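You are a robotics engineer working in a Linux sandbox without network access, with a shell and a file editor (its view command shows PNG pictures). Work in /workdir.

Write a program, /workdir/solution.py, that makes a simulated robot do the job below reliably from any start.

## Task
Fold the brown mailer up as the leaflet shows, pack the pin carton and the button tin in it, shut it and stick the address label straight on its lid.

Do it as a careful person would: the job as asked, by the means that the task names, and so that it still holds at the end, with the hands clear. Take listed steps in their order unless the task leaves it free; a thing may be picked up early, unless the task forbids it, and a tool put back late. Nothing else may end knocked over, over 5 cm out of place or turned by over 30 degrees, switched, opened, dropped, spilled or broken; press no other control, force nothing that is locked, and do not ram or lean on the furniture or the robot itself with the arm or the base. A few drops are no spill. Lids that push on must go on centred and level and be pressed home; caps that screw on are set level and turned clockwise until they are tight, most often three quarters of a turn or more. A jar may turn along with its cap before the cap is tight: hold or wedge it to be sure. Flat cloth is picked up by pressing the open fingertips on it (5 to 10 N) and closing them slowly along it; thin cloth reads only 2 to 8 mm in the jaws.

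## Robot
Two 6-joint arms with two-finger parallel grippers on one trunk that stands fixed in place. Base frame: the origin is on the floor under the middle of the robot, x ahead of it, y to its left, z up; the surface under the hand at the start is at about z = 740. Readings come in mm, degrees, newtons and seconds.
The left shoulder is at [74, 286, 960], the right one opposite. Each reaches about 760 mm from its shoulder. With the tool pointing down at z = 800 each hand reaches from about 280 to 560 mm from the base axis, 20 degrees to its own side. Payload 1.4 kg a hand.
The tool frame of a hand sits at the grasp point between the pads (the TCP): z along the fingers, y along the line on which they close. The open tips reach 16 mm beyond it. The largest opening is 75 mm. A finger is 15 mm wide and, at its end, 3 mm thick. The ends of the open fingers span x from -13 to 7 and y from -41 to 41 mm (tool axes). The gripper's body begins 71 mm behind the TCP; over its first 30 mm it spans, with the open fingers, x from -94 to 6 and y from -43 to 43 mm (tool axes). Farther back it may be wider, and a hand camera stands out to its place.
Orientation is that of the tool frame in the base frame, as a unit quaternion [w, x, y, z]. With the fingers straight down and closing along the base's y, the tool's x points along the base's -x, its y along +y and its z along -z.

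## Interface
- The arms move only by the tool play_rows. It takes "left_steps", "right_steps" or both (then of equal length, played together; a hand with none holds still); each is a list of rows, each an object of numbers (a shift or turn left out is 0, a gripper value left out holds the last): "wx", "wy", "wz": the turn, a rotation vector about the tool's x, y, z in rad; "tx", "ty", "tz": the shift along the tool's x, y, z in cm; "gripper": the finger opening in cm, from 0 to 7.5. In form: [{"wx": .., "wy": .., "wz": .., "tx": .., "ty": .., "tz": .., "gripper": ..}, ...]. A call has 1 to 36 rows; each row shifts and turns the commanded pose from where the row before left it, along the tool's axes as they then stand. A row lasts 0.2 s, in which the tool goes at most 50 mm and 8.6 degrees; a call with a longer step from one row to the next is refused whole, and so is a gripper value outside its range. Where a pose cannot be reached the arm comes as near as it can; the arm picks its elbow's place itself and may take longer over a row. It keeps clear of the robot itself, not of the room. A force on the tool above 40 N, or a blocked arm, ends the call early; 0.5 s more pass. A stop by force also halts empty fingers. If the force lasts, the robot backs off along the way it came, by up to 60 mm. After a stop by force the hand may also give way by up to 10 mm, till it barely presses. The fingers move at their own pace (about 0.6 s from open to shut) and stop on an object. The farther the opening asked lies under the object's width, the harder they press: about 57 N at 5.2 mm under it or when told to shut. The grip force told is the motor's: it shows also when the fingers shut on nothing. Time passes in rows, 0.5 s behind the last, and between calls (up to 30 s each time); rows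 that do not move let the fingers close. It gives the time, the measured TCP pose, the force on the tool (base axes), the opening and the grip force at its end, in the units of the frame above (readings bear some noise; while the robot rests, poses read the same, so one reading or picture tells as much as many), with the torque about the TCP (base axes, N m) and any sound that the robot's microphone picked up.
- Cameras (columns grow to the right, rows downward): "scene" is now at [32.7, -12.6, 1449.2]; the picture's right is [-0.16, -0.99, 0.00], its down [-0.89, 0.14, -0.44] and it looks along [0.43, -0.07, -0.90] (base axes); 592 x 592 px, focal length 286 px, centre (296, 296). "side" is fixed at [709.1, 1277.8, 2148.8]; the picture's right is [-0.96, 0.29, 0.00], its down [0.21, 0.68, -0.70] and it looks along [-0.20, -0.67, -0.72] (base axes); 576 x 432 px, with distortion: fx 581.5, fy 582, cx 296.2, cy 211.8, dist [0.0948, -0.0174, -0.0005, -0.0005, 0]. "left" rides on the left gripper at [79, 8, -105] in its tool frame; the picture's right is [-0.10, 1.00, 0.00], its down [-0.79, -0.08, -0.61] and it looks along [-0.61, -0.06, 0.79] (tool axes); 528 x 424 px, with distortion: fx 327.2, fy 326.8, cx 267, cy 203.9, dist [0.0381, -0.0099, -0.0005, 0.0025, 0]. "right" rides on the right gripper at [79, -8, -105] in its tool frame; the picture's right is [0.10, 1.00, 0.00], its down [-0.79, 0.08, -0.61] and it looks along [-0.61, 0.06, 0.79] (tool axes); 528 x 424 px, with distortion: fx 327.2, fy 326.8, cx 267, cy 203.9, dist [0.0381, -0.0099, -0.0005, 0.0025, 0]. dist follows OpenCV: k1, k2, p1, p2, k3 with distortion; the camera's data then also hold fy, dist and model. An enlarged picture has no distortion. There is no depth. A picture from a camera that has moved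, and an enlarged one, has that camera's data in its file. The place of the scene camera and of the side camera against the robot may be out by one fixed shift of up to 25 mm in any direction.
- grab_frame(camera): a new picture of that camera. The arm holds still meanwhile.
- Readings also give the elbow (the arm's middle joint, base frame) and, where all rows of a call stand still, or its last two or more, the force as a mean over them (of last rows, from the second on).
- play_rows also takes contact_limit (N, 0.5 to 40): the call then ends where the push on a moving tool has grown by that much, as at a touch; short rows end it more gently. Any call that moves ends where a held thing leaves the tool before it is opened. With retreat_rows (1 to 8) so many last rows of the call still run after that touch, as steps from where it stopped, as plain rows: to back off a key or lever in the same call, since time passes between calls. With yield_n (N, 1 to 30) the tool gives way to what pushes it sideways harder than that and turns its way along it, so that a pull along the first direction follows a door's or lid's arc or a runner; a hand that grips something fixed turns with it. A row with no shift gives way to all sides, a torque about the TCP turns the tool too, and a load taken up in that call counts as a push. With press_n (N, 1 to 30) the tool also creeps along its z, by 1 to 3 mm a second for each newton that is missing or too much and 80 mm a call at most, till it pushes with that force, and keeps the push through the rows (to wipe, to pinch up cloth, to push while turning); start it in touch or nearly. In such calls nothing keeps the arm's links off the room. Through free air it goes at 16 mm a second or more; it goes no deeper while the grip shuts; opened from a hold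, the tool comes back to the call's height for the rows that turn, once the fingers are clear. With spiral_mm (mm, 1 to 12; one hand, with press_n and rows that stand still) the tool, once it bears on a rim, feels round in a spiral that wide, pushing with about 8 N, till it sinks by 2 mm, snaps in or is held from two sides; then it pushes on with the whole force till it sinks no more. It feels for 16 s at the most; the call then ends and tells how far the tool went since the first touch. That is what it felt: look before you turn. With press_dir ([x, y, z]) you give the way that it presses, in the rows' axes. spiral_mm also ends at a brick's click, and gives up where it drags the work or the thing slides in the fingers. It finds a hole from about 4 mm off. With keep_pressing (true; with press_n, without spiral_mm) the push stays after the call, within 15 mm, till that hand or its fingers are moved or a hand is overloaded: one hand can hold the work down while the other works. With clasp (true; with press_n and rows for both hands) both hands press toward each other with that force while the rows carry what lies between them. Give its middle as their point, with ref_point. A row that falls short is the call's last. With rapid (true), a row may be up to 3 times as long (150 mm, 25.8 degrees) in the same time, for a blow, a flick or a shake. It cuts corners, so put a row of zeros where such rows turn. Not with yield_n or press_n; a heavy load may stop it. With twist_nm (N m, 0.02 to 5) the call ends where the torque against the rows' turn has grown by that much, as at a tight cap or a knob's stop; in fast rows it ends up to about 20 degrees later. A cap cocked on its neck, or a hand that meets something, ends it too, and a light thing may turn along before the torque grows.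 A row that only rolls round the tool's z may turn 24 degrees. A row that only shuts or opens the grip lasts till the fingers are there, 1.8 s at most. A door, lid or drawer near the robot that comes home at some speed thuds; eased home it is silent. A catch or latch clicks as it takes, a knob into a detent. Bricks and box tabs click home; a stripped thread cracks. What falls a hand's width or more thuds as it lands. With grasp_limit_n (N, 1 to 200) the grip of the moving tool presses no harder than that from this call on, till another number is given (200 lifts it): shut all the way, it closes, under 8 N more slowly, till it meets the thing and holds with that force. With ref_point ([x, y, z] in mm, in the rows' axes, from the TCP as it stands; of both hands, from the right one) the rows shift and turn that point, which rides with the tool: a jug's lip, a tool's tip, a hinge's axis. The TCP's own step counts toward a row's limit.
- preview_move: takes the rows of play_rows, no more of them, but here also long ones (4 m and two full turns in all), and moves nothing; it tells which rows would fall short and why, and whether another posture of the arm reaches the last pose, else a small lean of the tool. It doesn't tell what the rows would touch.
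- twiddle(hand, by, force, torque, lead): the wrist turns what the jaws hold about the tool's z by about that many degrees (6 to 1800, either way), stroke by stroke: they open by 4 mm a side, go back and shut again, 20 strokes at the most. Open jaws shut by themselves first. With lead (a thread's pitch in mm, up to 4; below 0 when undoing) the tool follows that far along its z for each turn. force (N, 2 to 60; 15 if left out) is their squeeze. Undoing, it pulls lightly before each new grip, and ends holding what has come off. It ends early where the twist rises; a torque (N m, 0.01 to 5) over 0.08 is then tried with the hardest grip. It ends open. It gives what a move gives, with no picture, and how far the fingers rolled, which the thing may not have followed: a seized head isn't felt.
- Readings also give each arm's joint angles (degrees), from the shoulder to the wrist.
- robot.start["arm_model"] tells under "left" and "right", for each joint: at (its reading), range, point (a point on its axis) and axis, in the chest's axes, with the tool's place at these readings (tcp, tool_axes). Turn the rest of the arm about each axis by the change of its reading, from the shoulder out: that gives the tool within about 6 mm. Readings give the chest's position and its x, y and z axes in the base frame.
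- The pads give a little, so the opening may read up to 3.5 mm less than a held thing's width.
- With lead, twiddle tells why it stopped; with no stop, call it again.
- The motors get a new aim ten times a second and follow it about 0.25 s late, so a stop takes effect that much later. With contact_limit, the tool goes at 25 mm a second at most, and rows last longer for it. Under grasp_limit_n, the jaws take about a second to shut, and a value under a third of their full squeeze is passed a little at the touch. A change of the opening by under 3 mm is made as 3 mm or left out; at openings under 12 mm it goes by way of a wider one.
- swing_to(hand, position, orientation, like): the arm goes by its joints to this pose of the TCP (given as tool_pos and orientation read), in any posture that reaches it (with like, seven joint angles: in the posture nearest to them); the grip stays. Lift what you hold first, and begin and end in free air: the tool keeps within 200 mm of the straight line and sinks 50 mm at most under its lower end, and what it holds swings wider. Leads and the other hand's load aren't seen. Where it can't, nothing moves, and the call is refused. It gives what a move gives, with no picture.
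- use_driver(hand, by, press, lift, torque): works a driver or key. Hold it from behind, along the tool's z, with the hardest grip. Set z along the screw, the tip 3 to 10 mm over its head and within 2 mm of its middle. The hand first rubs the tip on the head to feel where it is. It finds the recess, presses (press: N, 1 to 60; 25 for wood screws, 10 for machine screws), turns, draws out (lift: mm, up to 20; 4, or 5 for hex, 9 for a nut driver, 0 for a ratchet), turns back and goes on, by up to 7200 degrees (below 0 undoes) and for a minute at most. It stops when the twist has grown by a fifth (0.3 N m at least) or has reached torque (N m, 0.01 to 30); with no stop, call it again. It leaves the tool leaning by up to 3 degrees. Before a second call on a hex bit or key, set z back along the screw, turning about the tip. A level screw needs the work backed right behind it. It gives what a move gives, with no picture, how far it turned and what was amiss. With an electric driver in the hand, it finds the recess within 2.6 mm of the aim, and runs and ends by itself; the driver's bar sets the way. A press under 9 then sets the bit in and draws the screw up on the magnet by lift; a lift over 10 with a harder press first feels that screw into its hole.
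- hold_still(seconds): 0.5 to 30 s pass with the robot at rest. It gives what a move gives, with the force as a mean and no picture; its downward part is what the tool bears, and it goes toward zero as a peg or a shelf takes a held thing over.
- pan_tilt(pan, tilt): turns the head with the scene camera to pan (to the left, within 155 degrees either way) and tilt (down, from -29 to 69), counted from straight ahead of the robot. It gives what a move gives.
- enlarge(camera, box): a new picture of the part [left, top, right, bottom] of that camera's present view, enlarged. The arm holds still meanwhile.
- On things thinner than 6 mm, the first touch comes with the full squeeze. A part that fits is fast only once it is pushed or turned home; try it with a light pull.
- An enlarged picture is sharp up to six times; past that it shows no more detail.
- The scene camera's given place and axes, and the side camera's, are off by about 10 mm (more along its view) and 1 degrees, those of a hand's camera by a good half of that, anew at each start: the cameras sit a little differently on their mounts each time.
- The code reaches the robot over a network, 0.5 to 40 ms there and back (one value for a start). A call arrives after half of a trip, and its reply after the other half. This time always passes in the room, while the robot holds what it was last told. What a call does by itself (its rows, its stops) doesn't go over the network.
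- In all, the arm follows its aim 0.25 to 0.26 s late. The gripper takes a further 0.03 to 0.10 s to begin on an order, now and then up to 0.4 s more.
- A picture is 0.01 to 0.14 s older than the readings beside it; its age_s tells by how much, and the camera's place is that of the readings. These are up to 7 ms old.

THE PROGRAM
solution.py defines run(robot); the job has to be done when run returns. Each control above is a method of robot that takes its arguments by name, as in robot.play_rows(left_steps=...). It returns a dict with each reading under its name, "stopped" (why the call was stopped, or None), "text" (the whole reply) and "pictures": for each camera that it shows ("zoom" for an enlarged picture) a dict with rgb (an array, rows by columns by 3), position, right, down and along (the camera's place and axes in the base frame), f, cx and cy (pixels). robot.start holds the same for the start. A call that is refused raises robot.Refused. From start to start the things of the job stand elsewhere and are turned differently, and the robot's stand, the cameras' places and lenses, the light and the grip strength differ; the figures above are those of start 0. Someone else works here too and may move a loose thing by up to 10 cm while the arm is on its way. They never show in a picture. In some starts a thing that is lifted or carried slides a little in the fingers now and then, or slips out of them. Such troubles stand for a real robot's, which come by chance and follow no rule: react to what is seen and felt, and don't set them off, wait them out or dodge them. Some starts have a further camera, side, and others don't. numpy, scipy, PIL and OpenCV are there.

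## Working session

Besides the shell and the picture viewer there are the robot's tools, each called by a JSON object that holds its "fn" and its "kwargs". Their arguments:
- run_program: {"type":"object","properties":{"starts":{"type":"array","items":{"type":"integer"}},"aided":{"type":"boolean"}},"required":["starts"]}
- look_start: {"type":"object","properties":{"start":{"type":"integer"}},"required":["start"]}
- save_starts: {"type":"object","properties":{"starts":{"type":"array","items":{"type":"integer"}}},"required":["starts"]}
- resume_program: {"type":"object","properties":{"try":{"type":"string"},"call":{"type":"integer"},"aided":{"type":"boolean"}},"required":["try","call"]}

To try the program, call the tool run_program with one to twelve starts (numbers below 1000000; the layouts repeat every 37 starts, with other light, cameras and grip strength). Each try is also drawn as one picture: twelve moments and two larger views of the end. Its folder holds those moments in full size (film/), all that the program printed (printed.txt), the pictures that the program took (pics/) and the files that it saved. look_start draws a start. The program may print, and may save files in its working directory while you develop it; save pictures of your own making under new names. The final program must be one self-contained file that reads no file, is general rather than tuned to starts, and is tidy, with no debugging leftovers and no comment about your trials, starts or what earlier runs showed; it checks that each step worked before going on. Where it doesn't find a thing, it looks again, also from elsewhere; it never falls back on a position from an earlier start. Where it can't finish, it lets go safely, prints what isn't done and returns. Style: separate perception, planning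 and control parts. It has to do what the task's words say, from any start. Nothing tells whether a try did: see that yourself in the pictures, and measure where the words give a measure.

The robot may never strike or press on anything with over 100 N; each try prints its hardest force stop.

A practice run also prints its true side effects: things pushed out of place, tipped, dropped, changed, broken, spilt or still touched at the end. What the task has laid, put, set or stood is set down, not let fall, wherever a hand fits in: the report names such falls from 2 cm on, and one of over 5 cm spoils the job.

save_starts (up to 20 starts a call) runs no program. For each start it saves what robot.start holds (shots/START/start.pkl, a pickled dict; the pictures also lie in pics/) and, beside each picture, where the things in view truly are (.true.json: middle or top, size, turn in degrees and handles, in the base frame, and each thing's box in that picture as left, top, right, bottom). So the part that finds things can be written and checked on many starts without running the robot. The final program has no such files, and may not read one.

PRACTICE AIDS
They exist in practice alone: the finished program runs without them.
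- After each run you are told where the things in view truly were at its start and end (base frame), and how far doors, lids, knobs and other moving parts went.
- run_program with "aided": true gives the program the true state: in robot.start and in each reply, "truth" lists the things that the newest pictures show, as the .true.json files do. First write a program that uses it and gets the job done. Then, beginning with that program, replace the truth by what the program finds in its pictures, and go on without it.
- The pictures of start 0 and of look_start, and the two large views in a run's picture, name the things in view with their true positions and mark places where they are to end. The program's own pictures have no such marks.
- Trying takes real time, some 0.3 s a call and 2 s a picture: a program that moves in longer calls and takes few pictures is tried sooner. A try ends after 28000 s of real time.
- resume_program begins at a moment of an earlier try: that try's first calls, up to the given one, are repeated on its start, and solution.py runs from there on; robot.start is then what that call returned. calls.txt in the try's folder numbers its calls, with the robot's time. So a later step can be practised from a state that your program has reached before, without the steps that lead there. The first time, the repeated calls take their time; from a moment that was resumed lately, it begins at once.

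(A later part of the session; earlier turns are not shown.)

```bash
cd /workdir && cat src/d_plan.py src/e_strokes.py
```

```text
# =========================================================================== planning: room and reach

Step = namedtuple("Step", "pose opening pace wait squeeze force foot exact shape",
                  defaults=(15, 0, 200, None, TIP, False, None))
Step.__doc__ = """A tool pose, reached at pace (mm a row) and kept for wait (s).

The tool exerts force with its point foot; shape is the mailer as it then is.
"""
Plan = namedtuple("Plan", "arm stroke helper hold")


class Stroke:
    """What one hand does, against the mailer's base: it comes to the first step, works, and leaves."""

    def __init__(self, work, leave, footing=(), touches=(), merit=0):
        self.work, self.leave, self.touches, self.merit = work, leave, touches, merit
        self.steps = work + leave
        self.footing = np.reshape(footing, (-1, 3))
        self.poses = np.array([step.pose for step in self.steps])
        self.openings = np.array([step.opening for step in self.steps], float)

    def room(self, balls, mailer):
        """Least room between an arm's balls at each step and those panels that they are not to touch."""
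        shapes, least = [step.shape or mailer for step in self.steps], 500
        for shape in set(shapes):
            rows = balls[[each is shape for each in shapes]]
            spared = [solid for name, solid in zip(PANELS, shape.solids)
                      if name not in self.touches and not shape.lies_flat(name)]
            least = min(least, clearance(rows, shape.solids, Arm.BEHIND_FINGERS).min(), clearance(rows, spared).min())
        return least


def roomy(strokes, mailer, least=2):
    """Those strokes in which the hand keeps clear of the mailer; more room is a merit."""
    kept = []
    for stroke in strokes:
        room = stroke.room(Arm.hand_balls(stroke.poses, stroke.openings), mailer)
        if room >= least:
            stroke.merit += 2 * min(room, 10) + min(room, 22)
            kept.append(stroke)
    return kept


def clearance(balls, solids, part=Arm.WHOLE):
    """For each row of an arm's balls, the room between them and the nearest solid."""
    room = np.full(len(balls), 500.0)
    for solid in solids:
        room = np.minimum(room, (solid.distance(balls[:, part]) - Arm.RADII[:balls.shape[1]][part]).min(1))
    return room


def apart(balls, others):
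    """For each row of an arm's balls, the room between them and the other arm."""
    squares = (balls ** 2).sum(-1)[..., None] + (others ** 2).sum(-1) - 2 * balls @ others.T
    return (np.sqrt(np.abs(squares)) - Arm.RADII[:, None] - Arm.RADII).min((1, 2))


def height(balls, part):
    return (balls[:, part, 2] - Arm.RADII[part]).min(1) - TABLE


def sweep(arm, start, end, mm=40, degrees=7):
    """Rows of a straight move in joint space."""
    T = linkage(np.linspace(start, end, 21), arm.side)[0]
    far, angle = gap(T[:-1], T[1:])
    count = int(max(1, np.ceil(20 * max(far.max() / mm, angle.max() / degrees))))
    return np.linspace(start, end, count + 1)[1:]


class Planner:
    """Chooses hands, strokes, ways through free air, and places for the mailer."""

    HANDY = np.array([430, 0, -90])  # the place of the mailer that suits both hands best

    def __init__(self, world, arms):
        self.world, self.arms = world, arms
        self.random = np.random.default_rng(0)

    def other(self, arm):
        return next(each for each in self.arms if each is not arm)

    def room(self, balls, spare=()):
        """Room of an arm's balls from the robot's body and the things beside the mailer."""
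        things = [solid for name, solid in self.world.things.items() if name not in spare]
        return clearance(balls, things + [BEAM])

    def path(self, arm, goal, opening, load=None):
        """Rows that take an arm through free air to the joint readings goal; load holds points of what it carries."""
        other, mailer = self.other(arm), self.world.mailer
        others = other.balls(other.aim, other.opening)[0]

        def room(rows):
            balls = arm.balls(rows, opening)
            rooms = [self.room(balls), apart(balls, others) - 10, height(balls, Arm.WHOLE)]
            if mailer:
                rooms.append(clearance(apply(inverse(mailer.base), balls), mailer.solids))
            if load is not None:
                carried = np.array([apply(T, load) for T in arm.pose_at(rows)])
                rooms += [solid.distance(apply(inverse(mailer.base), carried)).min(1) for solid in mailer.solids]
                rooms += [solid.distance(carried).min(1) for solid in self.world.things.values()]
            return np.array(rooms), balls[:, 0]

        ends, tips = room(np.array([arm.aim, goal]))

        def free(a, b):
            rows = sweep(arm, a, b, 15, 5)
            left, tip = room(rows)
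            needed = np.minimum(25, (ends[:, None] - 3 + 0.1 * norm(tip[:, None] - tips)).min(2))
            return (left >= needed).all()

        if free(arm.aim, goal):
            return sweep(arm, arm.aim, goal)
        nodes = np.vstack([arm.aim, goal, self.stations(arm, goal)])
        lengths = norm((nodes[:, None] - nodes) * [3, 3, 3, 1.5, 1.5, 1]) + 0.2
        checked = set()
        for _ in range(1500):
            cost, before = dijkstra(lengths, indices=1, return_predecessors=True)
            if not np.isfinite(cost[0]):
                break
            route = [0]
            while route[-1] != 1:
                route.append(before[route[-1]])
            for a, b in zip(route, route[1:]):
                if (a, b) not in checked and not free(nodes[a], nodes[b]):
                    lengths[a, b] = lengths[b, a] = 0
                    break
                checked.add((a, b))
            else:
                return np.vstack([sweep(arm, nodes[a], nodes[b]) for a, b in zip(route, route[1:])])
        raise Trouble(f"no free way for the {arm.hand} arm")

    def stations(self, arm, goal):
        """Postures by way of which an arm may go to goal."""
        ends = arm.pose_at(np.array([arm.aim, goal]))
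        poses = [frame(up * EZ) @ T @ frame(-back * EZ) for T in ends
                 for up, back in ((40, 0), (100, 0), (180, 0), (0, 50), (0, 110), (70, 70))]
        for share in self.random.uniform(0, 1, 50):
            T = arm.pose_at(arm.aim + share * (goal - arm.aim))
            poses.append(frame(self.random.uniform([-130, -150, 0], [100, 150, 220])) @ T)
        rows, slack = arm.reach(np.array(poses))
        return np.vstack([rows[slack > 3], self.parked(arm)])

    @staticmethod
    def parked(arm):
        return arm.reach(frame([250, 440 * arm.side, 1010], attitude(15 * arm.side)))[0]

    @staticmethod
    def slack(arm, stroke, bases):
        """Degrees that an arm keeps from its limits in a stroke, for each frame of the mailer's base."""
        rows, slack = arm.reach(bases[:, None] @ stroke.poses, exact=False)
        jumps = np.abs(np.diff(rows, axis=1)).max((1, 2)) > 1.3
        return np.where(jumps, -1, slack.min(1))

    def try_stroke(self, arm, stroke, base, margin, spare=()):
        """The arm's balls through a stroke, or None if it would run into something."""
        if (self.world.on_table(apply(base, stroke.footing)) < 8 + margin).any():
            return None
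        balls = arm.balls(arm.reach(base @ stroke.poses, exact=False)[0], stroke.openings)
        if self.room(balls, spare).min() < 6 + margin or height(balls, Arm.BEHIND_FINGERS).min() < 3:
            return None
        return balls if stroke.room(apply(inverse(base), balls), self.world.mailer) >= 1 else None

    def choose(self, strokes, holds, bases, margin=0, spare=(), arms=None):
        """The first of the bases at which one of the strokes can be done, and the best plan for it there."""
        def ranked(options):
            pairs = list(product(arms or self.arms, options))
            slack = np.array([self.slack(arm, stroke, bases) for arm, stroke in pairs]).reshape(-1, len(bases))
            merit = np.array([stroke.merit for _, stroke in pairs])[:, None]
            return pairs, np.where(slack > 2.5 + margin / 4, np.minimum(slack, 20) + merit, -np.inf)

        def fitting(pairs, scores, base):
            for i in np.argsort(-scores)[:np.isfinite(scores).sum()]:
                balls = self.try_stroke(*pairs[i], base, margin, spare)
                if balls is not None:
                    yield (*pairs[i], balls)

        pairs, scores = ranked(strokes)
        indices = np.flatnonzero(np.isfinite(scores).any(0))
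        bases, scores = bases[indices], scores[:, indices]
        helping, help_scores = ranked(holds) if holds and len(bases) else (None, None)
        for k, base in enumerate(bases):
            helpers = None
            for arm, stroke, balls in fitting(pairs, scores[:, k], base):
                if not holds:
                    return indices[k], Plan(arm, stroke, None, None)
                if helpers is None:
                    helpers = list(fitting(helping, help_scores[:, k], base))
                pairings = [(apart(balls, others[len(hold.work) - 1]).min(), rank, helper, hold)
                            for rank, (helper, hold, others) in enumerate(helpers) if helper is not arm]
                pairings = [each for each in pairings if each[0] > 25 + margin / 2]
                if pairings:
                    return indices[k], Plan(arm, stroke, *max(pairings, key=lambda p: min(p[0], 70) - p[1] / 2)[2:])
        return None, None

    def here(self, strokes, holds=(), **options):
        return self.choose(strokes, holds, self.world.mailer.base[None], **options)[1]

    def slides(self, turning):
        """Places to which the mailer can be slid, what it costs to get there, and the place before each."""
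        mailer = self.world.mailer
        axes = [np.arange(250, 620, 20), np.arange(-320, 380, 20), np.arange(0, 360, 10.0) if turning else mailer.place[2:]]
        places = np.stack(np.meshgrid(*axes, indexing="ij"), -1)
        index = np.arange(places.size // 3).reshape(places.shape[:3])
        places = places.reshape(-1, 3)
        start = (norm((places - mailer.place)[:, :2]) + abs(wrap(places[:, 2] - mailer.place[2]))).argmin()

        cell, corner = 4, np.array([-100, -800, 0])
        floor = np.stack(np.meshgrid(np.arange(300), np.arange(400), 0, indexing="ij"), -1)[:, :, 0] * cell + corner
        floor = floor + (TABLE + 5) * EZ
        free = np.min([solid.distance(floor) for solid in self.world.things.values()] + [norm(floor[..., :2]) - 60], 0)
        rim = np.vstack([apply(mailer.folded(name), np.vstack([hull, along_outline(hull, 30, 10)[0]]))
                         for name, hull in HULLS.items()])
        turned = rim @ turn(EZ, axes[2]).transpose(0, 2, 1)
        spots = (places[::len(axes[2]), None, None, :2] + turned[..., :2]).reshape(len(places), -1, 2)
        cells = np.clip(np.round((spots - corner[:2]) / cell).astype(int), 0, [299, 399])
        room = free[cells[..., 0], cells[..., 1]].min(1)
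        room = np.minimum(room, np.where(rim[:, 2] > 25, spots[..., 0] - 165, 500).min(1))
        support = np.minimum(self.world.on_table(places), self.world.on_table(spots.mean(1))) - 35
        room = np.minimum(room, support)
        toll = 1 + (np.maximum(30 - room, 0) / 8) ** 2 + 20 * np.maximum(4 - room, 0)

        sources, targets, costs = [], [], []
        for dx, dy, dyaw in product((-1, 0, 1), (-1, 0, 1), (-1, 0, 1) if turning else [0]):
            a = index[max(0, -dx):len(axes[0]) - max(0, dx), max(0, -dy):len(axes[1]) - max(0, dy)].ravel()
            b = np.roll(index, (-dx, -dy, -dyaw), (0, 1, 2)).ravel()[a]
            sources.append(a), targets.append(b)
            costs.append(norm(np.array([20 * dx, 20 * dy, 20 * dyaw])) * (toll[a] + toll[b]) / 2)
        graph = coo_matrix((np.concatenate(costs), (np.concatenate(sources), np.concatenate(targets))))
        cost, before = dijkstra(graph.tocsr(), indices=start, return_predecessors=True)
        corners = level_frame(places, 0)[:, :2] @ np.c_[HULLS["base"], np.ones(4)].T
        steady = self.world.on_table(corners.transpose(0, 2, 1)).min(1) > 0
        return places, np.where(steady & (room > 10), cost, np.inf), before

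    def route(self, strokes, holds=(), turning=False):
        """Places through which the mailer is slid to where one of the strokes can be done."""
        places, cost, before = self.slides(turning)
        cost = cost + 2 * np.hypot(norm(places[:, :2] - self.HANDY[:2]), 2 * wrap(places[:, 2] - self.HANDY[2]))
        order = np.argsort(cost)[:np.isfinite(cost).sum()]
        for margin in (12, 5):
            for first in range(0, len(order), 200):
                chunk = order[first:first + 200]
                found, _ = self.choose(strokes, holds, level_frame(places[chunk], TABLE + CARD / 2), margin)
                if found is not None:
                    nodes = [chunk[found]]
                    while before[nodes[-1]] >= 0:
                        nodes.append(before[nodes[-1]])
                    route = np.vstack([self.world.mailer.place, places[nodes[-2::-1] or nodes]])
                    route[:, 2] = np.unwrap(route[:, 2], period=360)
                    route[1:-1] = (route[:-2] + 2 * route[1:-1] + route[2:]) / 4
                    return route
        return None

    def drag(self, route, grips):
        """The plan by which one hand slides the mailer as far as it can along a route, and where that ends."""
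        if route is None:
            return None
        bases = level_frame(route, TABLE + CARD / 2)
        best, longest = None, min(3, len(route))
        for arm, grip in product(self.arms, grips):
            carry = Stroke(grip.work[-1:], grip.leave, grip.footing, grip.touches)
            slack = np.minimum(self.slack(arm, carry, bases), self.slack(arm, grip, bases[:1]))
            count = np.r_[slack > 3, False].argmin()
            if count + 1 <= longest or self.try_stroke(arm, grip, bases[0], 0) is None:
                continue
            count = next((i for i in range(1, count) if self.try_stroke(arm, carry, bases[i], 0) is None), count)
            score = count + (min(slack[:count].min(), 20) + grip.merit + 50) / 200
            if score > longest:
                best, longest = (arm, grip, count), score
        if best is None:
            return None
        arm, grip, count = best
        holding = grip.work[-1]._replace(pace=10, wait=0)
        moves = frame((1.5 if holding.force is None else 0) * EZ) @ inverse(bases[0]) @ bases[:count]
        poses = moves @ holding.pose
        work = grip.work + [holding._replace(pose=pose, force=None if holding.force is None else
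                                             holding.force + TABLE_FRICTION * norm(holding.force) * unit(way))
                            for pose, way in zip(poses, np.gradient(poses[:, :3, 3], axis=0))]
        work.append(holding._replace(pose=poses[-1]))
        leave = [step._replace(pose=moves[-1] @ step.pose) for step in grip.leave]
        return Plan(arm, Stroke(work, leave), None, None), route[count - 1]

    def shift(self, strokes, holds):
        """A plan that takes the mailer towards where one of the strokes can be done, and the place it leads to.

        Pressing fingertips can slide the mailer but not turn it; for that it is taken by a flap, lifted if need be.
        """
        mailer = self.world.mailer
        route = self.route(strokes, holds, turning=True)
        if route is None:
            return None
        grips = handles(mailer)
        drag = self.drag(route, grips)
        if drag:
            return drag
        for name in EDGES:
            if mailer[name] <= RAISED:
                more = handles(mailer.but(**{name: RAISED + 2}), [name])
                plan = self.drag(route, more) and self.here(lifts(mailer, name))
                if plan:
                    return plan, mailer.place
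                grips += more
        return self.drag(self.route(grips), presses(mailer))


# =========================================================================== planning: the strokes

RAISED = 20  # degrees from which on a finger gets under a flap
# Where along its crease, and how far out, a flat flap has a free edge.
EDGES = {"front": list(product((-65, -35, 35, 65), [57.6])), "back": [(-102, 55.5), (102, 55.5)],
         **dict.fromkeys(("innerL", "innerR"), list(product((-42, 0, 42), [57.1])))}
# Where along its crease and how far out a raised flap can be pinched, with the hand's heading and pitch.
EAR_GRIPS = [(x, 38, heading, pitch) for x, heading in ((-124, 0), (124, 180)) for pitch in (46, 50, 53)]
GRIPS = {"front": list(product((-55, 0, 55), [32], (0, 180), (0, 25, 45))) + EAR_GRIPS, "back": EAR_GRIPS,
         **dict.fromkeys(("innerL", "innerR"), list(product([0], [32], (0, 180), (0, 25, 45))))}


def sprung_back(degrees):
    """What a crease keeps of a fold at which it was held for some seconds."""
    return max(0, 0.65 * (degrees - 14))


def lowest_corner(pitch, y=0.0):
    """Point of a fingertip that touches first."""
    return TIP + [np.clip(pitch, -6.5, 6.5), y, 0]


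def over_flap(degrees, radius, x=0.0):
    """Point of a crease's frame that lies on the flap when it is folded that far."""
    return np.array([x, radius * cosd(degrees), radius * sind(degrees)])


def presses(mailer):
    """Ways to hold the mailer down with two spread fingertips."""
    spots = [("base", x, 0) for x in (0, -30, 30, -50, 50)] + [("lid", 0, 150), ("front", 0, -70), ("back", 0, 80)]
    spots += [("outerL", -125, 0), ("outerR", 125, 0), ("innerL", -175, 0), ("innerR", 175, 0)]
    flat = [solid for name, solid in zip(PANELS, mailer.solids) if mailer.lies_flat(name)]
    strokes = []
    for (name, x, y), heading, pitch in product(spots, range(0, 360, 30), (8, 22, 35)):
        R, tip = attitude(heading, pitch), lowest_corner(pitch)
        tips = np.array([x, y, 0]) + np.outer([-38, 38], R[:, 1])
        if mailer.lies_flat(name) and np.min([solid.distance(tips) for solid in flat], 0).max() <= 0:
            def at(z, back=0):
                return tool_at(np.array([x, y, z]) - back * R[:, 2], R, tip)
            above = Step(at(25, 50), 62, 25)
            on = Step(at(1), 62, 5)
            strokes.append(Stroke([above, Step(at(8), 62, 25), on, on._replace(force=-10 * EZ, foot=tip)],
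                                  [on, Step(at(12), 62, 8), above], tips, (), -np.hypot(x, y) / 30))
    return roomy(strokes, mailer, 10)


def side_grips(mailer):
    """Ways to hold the mailer by a finished side wall."""
    strokes = []
    for (letter, x), heading, pitch in product((("L", -89.9), ("R", 89.9)), (90, -90), (0, 15, 28, 40)):
        if mailer["inner" + letter] + mailer["top" + letter] > 170:
            R = attitude(heading, pitch)
            above, on = (tool_at(np.array([x, -10, 34]) - back * R[:, 2], R) for back in (85, 0))
            strokes.append(Stroke([Step(above, 36), Step(on, 36), Step(on, 0, squeeze=25),
                                   Step(on, 0, squeeze=25, force=-8 * EZ)],
                                  [Step(on, 0, squeeze=25), Step(on, 36), Step(above, 36)], (), side_panels(letter), 10))
    return roomy(strokes, mailer)


def holds(mailer):
    return side_grips(mailer) + presses(mailer)


def handles(mailer, names=GRIPS):
    """Ways to take the mailer by a wall that is off the table."""
    strokes = side_grips(mailer)
    for name in names:
        if mailer[name] > RAISED and mailer.lies_flat(PANELS[name][0]):
            strokes += pinch_folds(mailer, name, {max(mailer[name], 60), 90}, wait=0)
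    return strokes


def lifts(mailer, name, tops=(58, 50, 42, 34)):
    """Ways to raise a low flap: one fingertip stands at its crease, the other takes its edge, and the hand rolls."""
    C, now = mailer.crease(name), max(mailer[name], 0)
    if name == "back":
        tops = [min(68, 74 - now)]  # with a low back wall the lid's weight would tip the mailer
    strokes = []
    for (x, length), heading, pitch, top in product(EDGES[name], (0, 180), (0, 10, 18), tops):
        span, inner = length * cosd(now) + 2, -cosd(heading) / 2
        if name == "back" and x * inner > 0:
            x += np.sign(x) * 0.6 * now  # a finger widens upward, and must not meet the lid

        def at(roll, z, opening, y=-3):
            R = turn(EX, roll) @ attitude(heading, pitch)
            return C @ tool_at(np.array([x, y, z]), R, lowest_corner(pitch, inner * opening))

        def rolled(roll, press, squeeze, wait=0, share=1):
            return Step(at(roll, 1.4, span), span - 12, 6, wait, squeeze, -press * C[:3, :3] @ [0, 0.1, 1],
                        lowest_corner(pitch, inner * span * share), shape=mailer.but(**{name: now + roll + 3}))
        wide, loose, kept = span + 9, min(75, span + 16), mailer.but(**{name: sprung_back(now + top + 4)})
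        work = [Step(at(-2.8, 60, wide, -6), wide), Step(at(-2.8, 6, wide, -6), wide, 20, exact=True),
                Step(at(-2.8, 1, wide, -6), wide, 3), rolled(-2.8, 26, 14, 0, 0.7)._replace(opening=wide),
                rolled(-2.8, 26, 14, 0.6, 0.7), rolled(min(top - 5, 28), 26, 14), rolled((top + min(top, 28)) / 2, 22, 8),
                rolled(top, 28 - top / 5, 8, 7)]
        rest = max(0, kept[name] - now - 3)
        leave = [rolled(rest, 12, 8), rolled(rest, 4, 200, 0.6)._replace(opening=loose, pose=at(rest, 1.4, loose)),
                 Step(at(rest, 25, loose), loose, 8, shape=kept), Step(at(0, 75, loose), loose, 20, shape=kept)]
        strokes.append(Stroke(work, leave, apply(C, [x, -3, 0]), hanging_on(name), top - pitch / 2))
    return roomy(strokes, mailer)


def pinch_folds(mailer, name, tops, wait=8):
    """Ways to take a flap by its faces, fold it on, and hold it there while the crease takes its set."""
    C, now = mailer.crease(name), mailer[name]
    first = max(now, 33)
    under = 57 * sind(first - now) + np.interp(now, [33, 70], [7, 12])
    nearest = ((under + 3) * cosd(first) + 1) / sind(first)
    reach = 90 if any(abs(mailer[each]) > 15 for each in hanging_on(name)[1:] if "ear" in each) else 140
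    strokes = []
    for top in tops:
        kept = max(first, sprung_back(top))
        angles = np.r_[np.linspace(first, top, 9), np.linspace(top, kept, 5)[1:]]
        shapes = [mailer.but(**{name: angle}) for angle in angles]
        for x, radius, heading, pitch in (grip for grip in GRIPS[name] if abs(grip[0]) < reach):
            radius = max(radius, nearest + 7 * sind(pitch))

            def at(shape, opening, back=0, **options):
                angle = max(shape[name], first)
                R = turn(EX, angle - 90) @ attitude(heading, pitch)
                spot = over_flap(angle, radius, x) + over_flap(angle + 90, max(0, opening / 2 - under)) - back * R[:, 2]
                return Step(C @ tool_at(spot, R), opening, shape=shape, **options)
            work = [at(mailer, under + 16, 70), at(mailer, under + 16, exact=True), at(shapes[0], 0, wait=0.2)]
            work += [at(shape, 0) for shape in shapes[1:8]] + [at(shapes[8], 0, wait=wait)]
            leave = [at(shape, 0) for shape in shapes[9:]]
            leave += [leave[-1]._replace(opening=26, wait=0.2), leave[-1]._replace(opening=30, pose=leave[-1].pose @ frame(-70 * EZ))]
            strokes.append(Stroke(work, leave, (), hanging_on(name), -top / 4))
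    return roomy(strokes, mailer)


def ear_pushes(mailer, name, top):
    """Ways to sweep an ear of a standing wall inward with the shut fingers."""
    _, point, outward, _ = PANELS[name]
    side, end, now = outward[0], np.sign(point[1]), mailer[name]
    angles = np.linspace(now, top, 7)
    shapes = [mailer.but(**{name: angle}) for angle in angles]
    kept = mailer.but(**{name: max(now, sprung_back(top))})
    strokes = []
    for slant, swing, lean, twist in product((-30, 0, 25, 50), (0, 35), (25, 42, 56), range(0, 360, 30)):
        def at(shape, off, rise=0, radius=40, **options):
            R = attitude(90 + side * (90 - slant - swing * shape[name] / 135), lean) @ turn(EZ, twist)
            spot = apply(shape.folded(name), [point[0] + side * radius, end * 84, -off])
            return Step(tool_at(spot + rise * (EZ - R[:, 2]) / 2, R), 0, **{"shape": shape, **options})
        work = [at(mailer, 26, 70), at(mailer, 26)]
        work += [at(shape, 5, radius=radius) for shape, radius in zip(shapes, np.linspace(40, 34, 7))]
        work[-1] = work[-1]._replace(wait=6)
        strokes.append(Stroke(work, [at(kept, 12), at(kept, 14, 70)], (), [name], -swing / 10))
    return roomy(strokes, mailer, 7)


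def roll_overs(mailer, letter):
    """Ways to scoop a side up, roll its inner wall over the ears, and squeeze that home against the outer wall."""
    side, names = 1 if letter == "R" else -1, [name + letter for name in ("outer", "top", "inner")]
    # The leading fingertip's x and z, the hand's roll and opening, and how the three creases then stand.
    way = [(190, 3, 40, 0, (5, 3, 20)), (180, 35, 40, 0, (20, 8, 24)), (150, 68, 40, 20, (40, 16, 30)),
           (110, 82, 40, 50, (60, 24, 36)), (80, 78, 40, 52, (75, 33, 42)), (58, 63, 35, 48, (88, 42, 48)),
           (62, 42, 12, 36, (90, 60, 66)), (75, 28, 2, 22, (90, 80, 82)), (85, 20, 0, 10, (90, 90, 90))]
    shapes = [mailer.but(**dict(zip(names, row[-1]))) for row in way]
    total = sum(mailer[name] for name in names)
    inner = mailer.folded(names[2])
    entry = [apply(inner, [side * x, 0, -14]) * [side, 1, 1] for x in (232, 190)]
    strokes = []
    for pitch in (26, 34, 42):
        def at(x, z, roll, opening, shape, **options):
            R = attitude(90, pitch, side * roll)
            tip = lowest_corner(pitch, side * opening / 2)
            return Step(tool_at(np.array([side * x, -4, z]), R, tip), opening, shape=shape, **options)
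        work = [at(entry[0][0] + 10, entry[0][2] + 50, 40, 0, mailer)]
        work += [at(x, max(z, 4), 40, 0, mailer, pace=10) for x, _, z in entry]
        work += [at(*row[:4], shape, pace=8) for row, shape in zip(way, shapes) if sum(row[-1]) > total + 20]
        work.append(work[-1]._replace(opening=0, wait=1.5))
        leave = [at(75, 22, 0, 30, shapes[-1]), at(75, 110, 0, 30, shapes[-1])]
        strokes.append(Stroke(work, leave, (), side_panels(letter)))
    return roomy(strokes, mailer)
```

```bash
cd /workdir && cat src/f_control.py src/g_job.py dev/h.py exp/t1.py exp/t6.py
```

```text
# =========================================================================== control: moving the arms

def eased(count):
    """Where, counted in rows of full pace, a move of so many rows is after each row if it starts and ends softly."""
    speeds = np.r_[0.2, 0.55, np.ones(max(0, count - 1)), 0.6, 0.28, 0.08]
    return np.cumsum(speeds) / speeds.sum() * count


class Motion:
    """Plays joint paths as rows, allowing for the joints' friction, and keeps the arms' state up to date."""

    DRAG = np.radians([0.05, 0.18, 0.15, 0.48, 0.52, 0.5])
    GIVE = np.radians([0.19, 0.2, 0.16, 5, 5, 6.4]) / 1000  # how far each joint yields to a torque of 1 N mm

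    def __init__(self, robot):
        self.robot = robot
        self.arms = [Arm(robot.start, hand) for hand in HANDS]
        self.command = {hand: tool_frame(robot.start, hand) for hand in HANDS}
        self.asked = {arm.hand: arm.opening for arm in self.arms}
        self.lead = {hand: np.zeros(6) for hand in HANDS}
        self.reply = robot.start

    def read(self, reply):
        """Take each arm's joint angles from the rounded readings of its joints and of its tool together."""
        self.reply = reply
        for arm in self.arms:
            rough, told = np.radians(reply[arm.hand + "_joint angles"])[JOINTS], tool_frame(reply, arm.hand)
            T, points, axes = linkage(rough, arm.side)
            J = np.vstack([np.cross(axes, T[:3, 3] - points).T / 80, axes.T, np.eye(6)])
            miss = np.r_[(told[:3, 3] - T[:3, 3]) / 80, rotvec(told[:3, :3] @ T[:3, :3].T), np.zeros(6)]
            q = rough + np.linalg.lstsq(J, miss, rcond=None)[0]
            arm.way = np.clip(arm.way + (q - arm.q) / np.radians(0.2), -1, 1)
            arm.q, arm.opening = q, reply[arm.hand + "_gripper_width"]

    def rebase(self, arm):
        """After a stop the robot's command lies where the tool is."""
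        hand = arm.hand
        self.command[hand], self.lead[hand] = tool_frame(self.reply, hand), np.zeros(6)
        self.asked[hand], arm.aim = None, arm.q.copy()

    def trim(self, arm, share):
        """Put a share of a free arm's miss down to the robot's command lying elsewhere than thought."""
        told, aimed = linkage(np.array([arm.q, arm.aim]), arm.side)[0]
        command, twist = self.command[arm.hand], rotvec(told @ inverse(aimed))
        self.command[arm.hand] = frame(command[:3, 3] + share * (told - aimed)[:3, 3],
                                       rot(share * twist / 2) @ command[:3, :3])

    def row(self, arm, q, opening):
        hand, limit = arm.hand, np.radians(0.3)
        self.lead[hand] = np.clip(self.lead[hand] + 2 * (q - arm.aim), -self.DRAG, self.DRAG)
        goal = linkage(np.clip(q + self.lead[hand], LOW + limit, HIGH - limit), arm.side)[0]
        far, angle = gap(self.command[hand], goal)
        goal = blend(self.command[hand], goal, 1 / max(1, far / 49, angle / 8.4))
        step = inverse(self.command[hand]) @ goal
        self.command[hand], arm.aim = goal, np.array(q)
        row = dict(zip(("wx", "wy", "wz", "tx", "ty", "tz"), map(float, np.r_[rotvec(step), step[:3, 3] / 10])))
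        if opening is not None and opening != self.asked[hand]:
            self.asked[hand] = opening
            row["gripper"] = float(np.clip(opening / 10, 0, 7.5))
        return row

    def play(self, arm, track, **options):
        """Play a track of (joint readings, opening); False if the robot stopped early."""
        size = int(np.ceil(len(track) / np.ceil(len(track) / 36)))
        for first in range(0, len(track), size):
            rows = [self.row(arm, *row) for row in track[first:first + size]]
            self.read(self.robot.play_rows(**{arm.hand + "_steps": rows}, **options))
            if self.reply["stopped"] or any(words in self.reply["text"] for words in ("now the measured", "out of reach")):
                self.rebase(arm)
                return False
        return True

    def glide(self, arm, rows, openings, wait=0, **options):
        """Play rows of joint readings with a soft start and end; the fingers move by 4 mm or more at a time."""
        opening = arm.opening if self.asked[arm.hand] is None else self.asked[arm.hand]
        table = np.vstack([np.r_[arm.aim, opening], np.c_[rows, np.broadcast_to(openings, len(rows))]])
        track, last = [], table[-1, -1]
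        for *q, wanted in np.transpose([np.interp(eased(len(rows)), range(len(table)), column) for column in table.T]):
            if abs(wanted - opening) >= 4 or abs(wanted - last) < 0.01:
                opening = last if abs(wanted - last) < 4 else wanted
            track.append((q, opening))
        return self.play(arm, track + track[-1:] * round(wait / 0.2), **options)

    def settle(self, arm, within=0.9):
        """Correct the command of an arm that stands in free air until its tool is where it was sent."""
        for _ in range(3):
            far, angle = gap(arm.aimed, arm.pose)
            if far < within and angle < 0.8:
                return
            self.trim(arm, 0.9)
            self.lead[arm.hand] = np.clip(self.lead[arm.hand] + (arm.aim - arm.q) / 2, -self.DRAG, self.DRAG)
            self.play(arm, [(arm.aim, None)] * 2)

    def loaded(self, arm, step, base):
        """The pose to aim at for the tool to stay at a step's pose and to exert its force there."""
        pose = base @ step.pose
        if step.force is None:
            return pose
        q = arm.reach(pose)[0]
        T, points, axes = linkage(q, arm.side)
        return arm.pose_at(q + self.GIVE * (np.cross(axes, apply(T, step.foot) - points) @ base[:3, :3] @ step.force))

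    def follow(self, arm, steps, base):
        """Take a hand through steps that are given against base; False if the robot stopped early."""
        poses, openings = [arm.aimed], [arm.opening if self.asked[arm.hand] is None else self.asked[arm.hand]]
        for step, following in zip(steps, steps[1:] + [None]):
            if arm.reach(base @ step.pose)[1] < -3:
                raise Trouble(f"the {arm.hand} arm cannot reach")
            part = between(poses[-1], self.loaded(arm, step, base), step.pace, 6)
            poses += list(part)
            openings += list(np.linspace(openings[-1], step.opening, len(part) + 1)[1:])
            if following and following.squeeze == step.squeeze and not (step.wait or step.exact):
                continue
            if not self.glide(arm, arm.reach(np.array(poses[1:]))[0], openings[1:], step.wait, grasp_limit_n=step.squeeze):
                return False
            if step.exact:
                self.settle(arm)
            poses, openings = poses[-1:], openings[-1:]
        return True


# =========================================================================== control: the job

class Job:
    """Does the steps one after the other, and looks after each whether it has worked."""

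    def __init__(self, robot):
        self.motion = Motion(robot)
        self.arms = self.motion.arms
        self.world = World()
        self.planner = Planner(self.world, self.arms)

    @property
    def mailer(self):
        return self.world.mailer

    def travel(self, arm, goal, opening, load=None):
        """Take an arm through free air to the joint readings goal."""
        for _ in range(3):
            if np.abs(goal - arm.aim).max() < 1e-3:
                return
            narrow = min(opening, arm.opening)
            rows = self.planner.path(arm, goal, narrow, load)
            if self.motion.glide(arm, np.vstack([rows, goal]), [narrow] * len(rows) + [opening]):
                return self.motion.trim(arm, 0.7)
        raise Trouble(f"the {arm.hand} arm is blocked")

    def park(self, arm):
        self.travel(arm, self.planner.parked(arm), 75)

    def approach(self, arm, stroke, base):
        first = stroke.work[0]
        self.travel(arm, arm.reach(base @ first.pose)[0], first.opening)

    def leave(self, arm, stroke, base):
        for first in (0, len(stroke.leave) // 2, -1):
            if self.motion.follow(arm, stroke.leave[first:], base):
                return

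    def perform(self, plan):
        """Do a stroke, with the other hand holding the mailer or out of the way."""
        base = self.mailer.base
        if plan.hold:
            self.park(plan.arm)
            self.approach(plan.helper, plan.hold, base)
            self.motion.follow(plan.helper, plan.hold.work[1:], base)
        else:
            self.park(self.planner.other(plan.arm))
        self.approach(plan.arm, plan.stroke, base)
        self.motion.follow(plan.arm, plan.stroke.work[1:], base)
        self.leave(plan.arm, plan.stroke, base)
        self.world.mailer = plan.stroke.leave[-1].shape or self.mailer
        if plan.hold:
            self.park(plan.arm)
            self.leave(plan.helper, plan.hold, base)

    def achieve(self, what, done, ways, tries=4):
        """Repeat the strokes that ways gives until done says so, sliding the mailer to where they can be made."""
        slides = 0
        while not done():
            if tries == 0 or slides > 12:
                raise Trouble(what + " did not work")
            strokes, holds = ways()
            plan = self.planner.here(strokes, holds)
            if plan:
                tries -= 1
                self.perform(plan)
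            else:
                slides += 1
                drag = self.planner.shift(strokes, holds)
                if not drag:
                    raise Trouble("there is no room on the table for " + what)
                plan, place = drag
                self.perform(plan)
                self.world.mailer = self.mailer.but(place)
            self.look()

    def raise_walls(self):
        for name in ("front", "back"):
            self.achieve(f"lifting the {name} wall", lambda: self.mailer[name] > RAISED,
                         lambda: (lifts(self.mailer, name), ()), 6)
        for name, top in (("back", 147), ("front", 144)):
            self.achieve(f"folding the {name} wall", lambda: self.mailer[name] > 74,
                         lambda: (pinch_folds(self.mailer, name, [top]), ()))

    def turn_ears(self):
        for name in ("back_earR", "front_earR", "back_earL", "front_earL"):
            self.achieve("turning an ear in", lambda: self.mailer[name] > 68,
                         lambda: (ear_pushes(self.mailer, name, 138), holds(self.mailer)))

    def close_side(self, letter):
        def total():
            return sum(self.mailer[name + letter] for name in ("outer", "top", "inner"))
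        self.achieve("lifting a side", lambda: total() > 11,
                     lambda: (lifts(self.mailer, "inner" + letter, (22, 27, 32, 37)), ()), 6)
        self.achieve("rolling a side over", lambda: total() > 258,
                     lambda: (roll_overs(self.mailer, letter), holds(self.mailer)))

# ---- dev harness
import pickle,time,re,base64,zlib,io
np.set_printoptions(suppress=True,linewidth=200,precision=1,legacy="1.25")
CAL={1:([0.07,-0.01,0.36,3.23,0.05,-3.15,-0.43,0.37,0.23,6.5,1.9,3.8,26.9,-3.3,-2.],[0.01,-0.08,0.41,-1.35,-0.31,3.97,0.36,-0.06,0.21,-3.8,6.7,-0.1,9.3,-6.3,-0.1]),
9:([-0.15,0.01,-0.08,-1.3,-0.35,-0.18,0.01,0.24,0.24,-1.8,-2.9,-1.9,8.,-1.4,-0.5],[-0.79,-0.17,0.67,-0.85,-2.54,0.03,-0.2,-0.32,-0.17,-3.2,0.5,8.5,13.6,-4.9,-0.6]),
28:([0.46,0.14,-0.11,-2.08,-0.43,1.72,0.28,-0.09,-0.14,0.1,-2.5,1.3,7.5,4.9,0.8],[-0.04,-0.21,0.01,1.6,0.8,-2.35,-0.62,0.2,-0.08,5.2,-1.,-1.2,19.,2.5,-3.8])}
NM={'front wall':'front','back wall':'back','lid':'lid','tuck flap':'tuck'}
for a,b in (('left','L'),('right','R')):
    NM.update({a+' outer wall':'outer'+b,a+' wall top':'top'+b,a+' inner wall':'inner'+b,a+' back ear':'back_ear'+b,a+' front ear':'front_ear'+b,a+' lid wing':'wing'+b})
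def sh(f): return ' '.join(f"{k.replace('front_ear','fe').replace('back_ear','be').replace('outer','o').replace('inner','i').replace('top','t').replace('wing','w')}={v:.0f}" for k,v in f.items() if abs(v)>1.5)
class Spy:
    def __init__(s,r): s.r=r; s.start=r.start; s.n=0; s.tr={}; s.ang={}; s.note(r.start); s.ims=[]; s.cams={}; s.t=0
    def note(s,r):
        s.seen={}; s.t=r.get('time_s',getattr(s,'t',0))
        for t in r.get('truth',[]):
            s.tr[t['name']]=t
            if t['name'][13:] in NM: s.seen[NM[t['name'][13:]]]=t['now']
        s.ang.update(s.seen)
    def __getattr__(s,k):
        def f(**kw):
            s.n+=1; r=getattr(s.r,k)(**kw); s.note(r)
            if k=='play_rows':
                ex=[l for l in r['text'].split('\n') if l and not re.match(r'(left_|right_|time_s|chest|head|left joints|right joints|truth|stops so far)',l)]
                if ex: print('   !',s.n,str(ex)[:230])
            return r
        return f
    def mailer(s):
        b=s.tr['brown mailer']; return Mailer([*b['centre'][:2],b['yaw']],**s.ang)
    def pic(s,tag,cams=('scene','side'),c=None,rad=200):
        c=apply(s.mailer().base,[0,20,50]) if c is None else c
        for cam in cams:
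            if cam in HANDS: im=s.grab_frame(camera=cam)['pictures'][cam]['rgb']
            else:
                if cam not in s.cams:
                    try: s.cams[cam]=s.grab_frame(camera=cam)['pictures'][cam]
                    except Exception: s.cams[cam]=None
                p=s.cams[cam]
                if p is None: continue
                d=c-p['position'];z=d@p['along'];u=d@p['right']/z*p['f']+p['cx'];v=d@p['down']/z*p['f']+p['cy'];w=rad/z*p['f']
                im=s.enlarge(camera=cam,box=[int(u-w),int(v-w*.75),int(u+w),int(v+w*.75)])['pictures']['zoom']['rgb']
            im=cv2.cvtColor(im,cv2.COLOR_RGB2BGR);h=im.shape[0];k=min(h,int(im.shape[1]*.75));im=cv2.resize(im[(h-k)//2:(h+k)//2],(400,300),interpolation=cv2.INTER_AREA)
            cv2.putText(im,tag,(3,14),0,.5,(0,255,255),1);s.ims.append(im)
    def done(s):
        if s.ims:
            n=min(4,len(s.ims))
            ims=s.ims+[0*s.ims[0]]*(-len(s.ims)%n);cv2.imwrite('m.png',np.vstack([np.hstack(ims[i:i+n]) for i in range(0,len(ims),n)]))
class P_(pickle.Pickler):
    def persistent_id(s,o):
        if isinstance(o,Spy): return 'spy'
        if isinstance(o,type) and globals().get(o.__name__) is o and o.__module__==__name__: return o.__name__
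class U_(pickle.Unpickler):
    def persistent_load(s,k): return s.spy if k=='spy' else globals()[k]
SUM=[]; QLOG=[]
def say(*a): print(*a); SUM.append(' '.join(map(str,a)))
STATE=None; VERBOSE=False; PICS=None
def stepwise(mo,spy):
    f=Motion.follow
    def follow(self,arm,steps,base,**kw):
        if not VERBOSE or len(steps)>30: return f(self,arm,steps,base,**kw)
        for st in steps:
            old=dict(spy.ang); ok=f(self,arm,[st],base,**kw); r=self.reply; m=spy.mailer(); iB=inverse(m.base)
            print(f"    {spy.n} {arm.hand[0]} tip={apply(iB@arm.pose,TIP).round()} e={(iB[:3,:3]@(apply(arm.pose,TIP)-apply(arm.aimed,TIP))).round()} F={(iB[:3,:3]@r[arm.hand+'_ft_force']).round()} w={arm.opening:.0f}/{r[arm.hand+'_finger_force']:.0f} B={apply(inverse(base),m.base[:3,3])[:2].round()},{wrap(m.place[2]-bearing(base[:3,0])):.0f},{spy.tr['brown mailer']['tilt']}",sh({k:v for k,v in spy.seen.items() if abs(v-old.get(k,0))>1}))
            if PICS and len(steps)>3: spy.pic(str(spy.n),PICS,rad=150)
            if not ok: return False
        return True
    Motion.follow=follow
class DevJob(Job):
    def save(s,tag=''):
        b=io.BytesIO(); r=s.motion.reply; s.motion.reply={k:v for k,v in r.items() if k!='pictures'}
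        P_(b).dump((s.__dict__,s.spy.n,s.spy.tr,s.spy.ang)); open(f'ck{s.spy.n}.txt','w').write('STATE='+repr(base64.b64encode(zlib.compress(b.getvalue())))+'\n')
    def perform(s,plan,*a,**k):
        T=plan.stroke.poses[0]; print(f"  do {plan.arm.hand} z={T[:3,2].round(1)} at={T[:3,3].round()} n={len(plan.stroke.steps)}",'hold '+str(plan.hold.poses[2][:3,3].round()) if plan.hold else '',f'cpu={time.process_time():.0f}')
        return Job.perform(s,plan,*a,**k)
class TruthJob(DevJob):
    def setup(s,start):
        for a,c in zip(s.arms,CAL[start]):
            a.offsets=np.radians(c[:6]); a.mount_error=np.r_[np.radians(c[6:9]),c[9:12]]; a.shift=np.array(c[12:]); a.LEAN=small_frame(np.radians([-.12,-.8,-.12,0,0,0]))
        tr=s.spy.tr; W=s.world
        for n in ('pin carton','button tin'):
            t=tr[n]; W.things[n]=Prism(level_frame([*t['centre'][:2],t['yaw']],748.5),rectangle(*t['size'][:2]),17)
        t=tr['address label']; W.things['feeder']=Prism(level_frame([*t['centre'][:2],t['yaw']],777.5)@frame([0,28,0]),rectangle(120,143),75)
        W.things['leaflet']=Prism(frame([790,30,880]),rectangle(60,420),280)
        W.edge=np.array([1,0,-320.]); W.mailer=s.spy.mailer()
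    def look(s):
        for _ in range(1): s.spy.grab_frame(camera='scene')
        s.world.mailer=s.spy.mailer(); say(f"#{s.spy.n} t={s.spy.t:.0f}",s.mailer.place,sh(s.mailer.folds),'TILT' if s.spy.tr['brown mailer']['tilt']>3 else ''); s.save()
        if s.spy.tr['brown mailer']['tilt']>8: raise Trouble('tilted')
def run(robot):
    spy=Spy(robot); job=JOB(spy); job.spy=spy; t0=time.time(); stepwise(job.motion,spy)
    if STATE:
        u=U_(io.BytesIO(zlib.decompress(base64.b64decode(STATE)))); u.spy=spy
        d,spy.n,tr,ang=u.load(); job.__dict__.update(d); spy.tr={**tr,**spy.tr}; spy.ang={**ang,**spy.ang}
    try: main(job,spy)
    except Exception:
        import traceback; print(traceback.format_exc()[-400:] if 'Trouble' not in traceback.format_exc()[-100:] else traceback.format_exc()[-80:])
    spy.done(); print('real',round(time.time()-t0),'cpu',round(time.process_time()))
JOB=TruthJob
def main(j,spy):
    if not STATE: j.setup(28)
    j.raise_walls(); spy.pic('walls')
    j.turn_ears(); spy.pic('ears')
    j.close_side('R'); spy.pic('R')
    j.close_side('L'); spy.pic('L')
JOB=TruthJob
VERBOSE=True; PICS=('side',)
def main(j,spy):
    j.perform(j.planner.here(roll_overs(j.mailer,'R'),holds(j.mailer)))
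```

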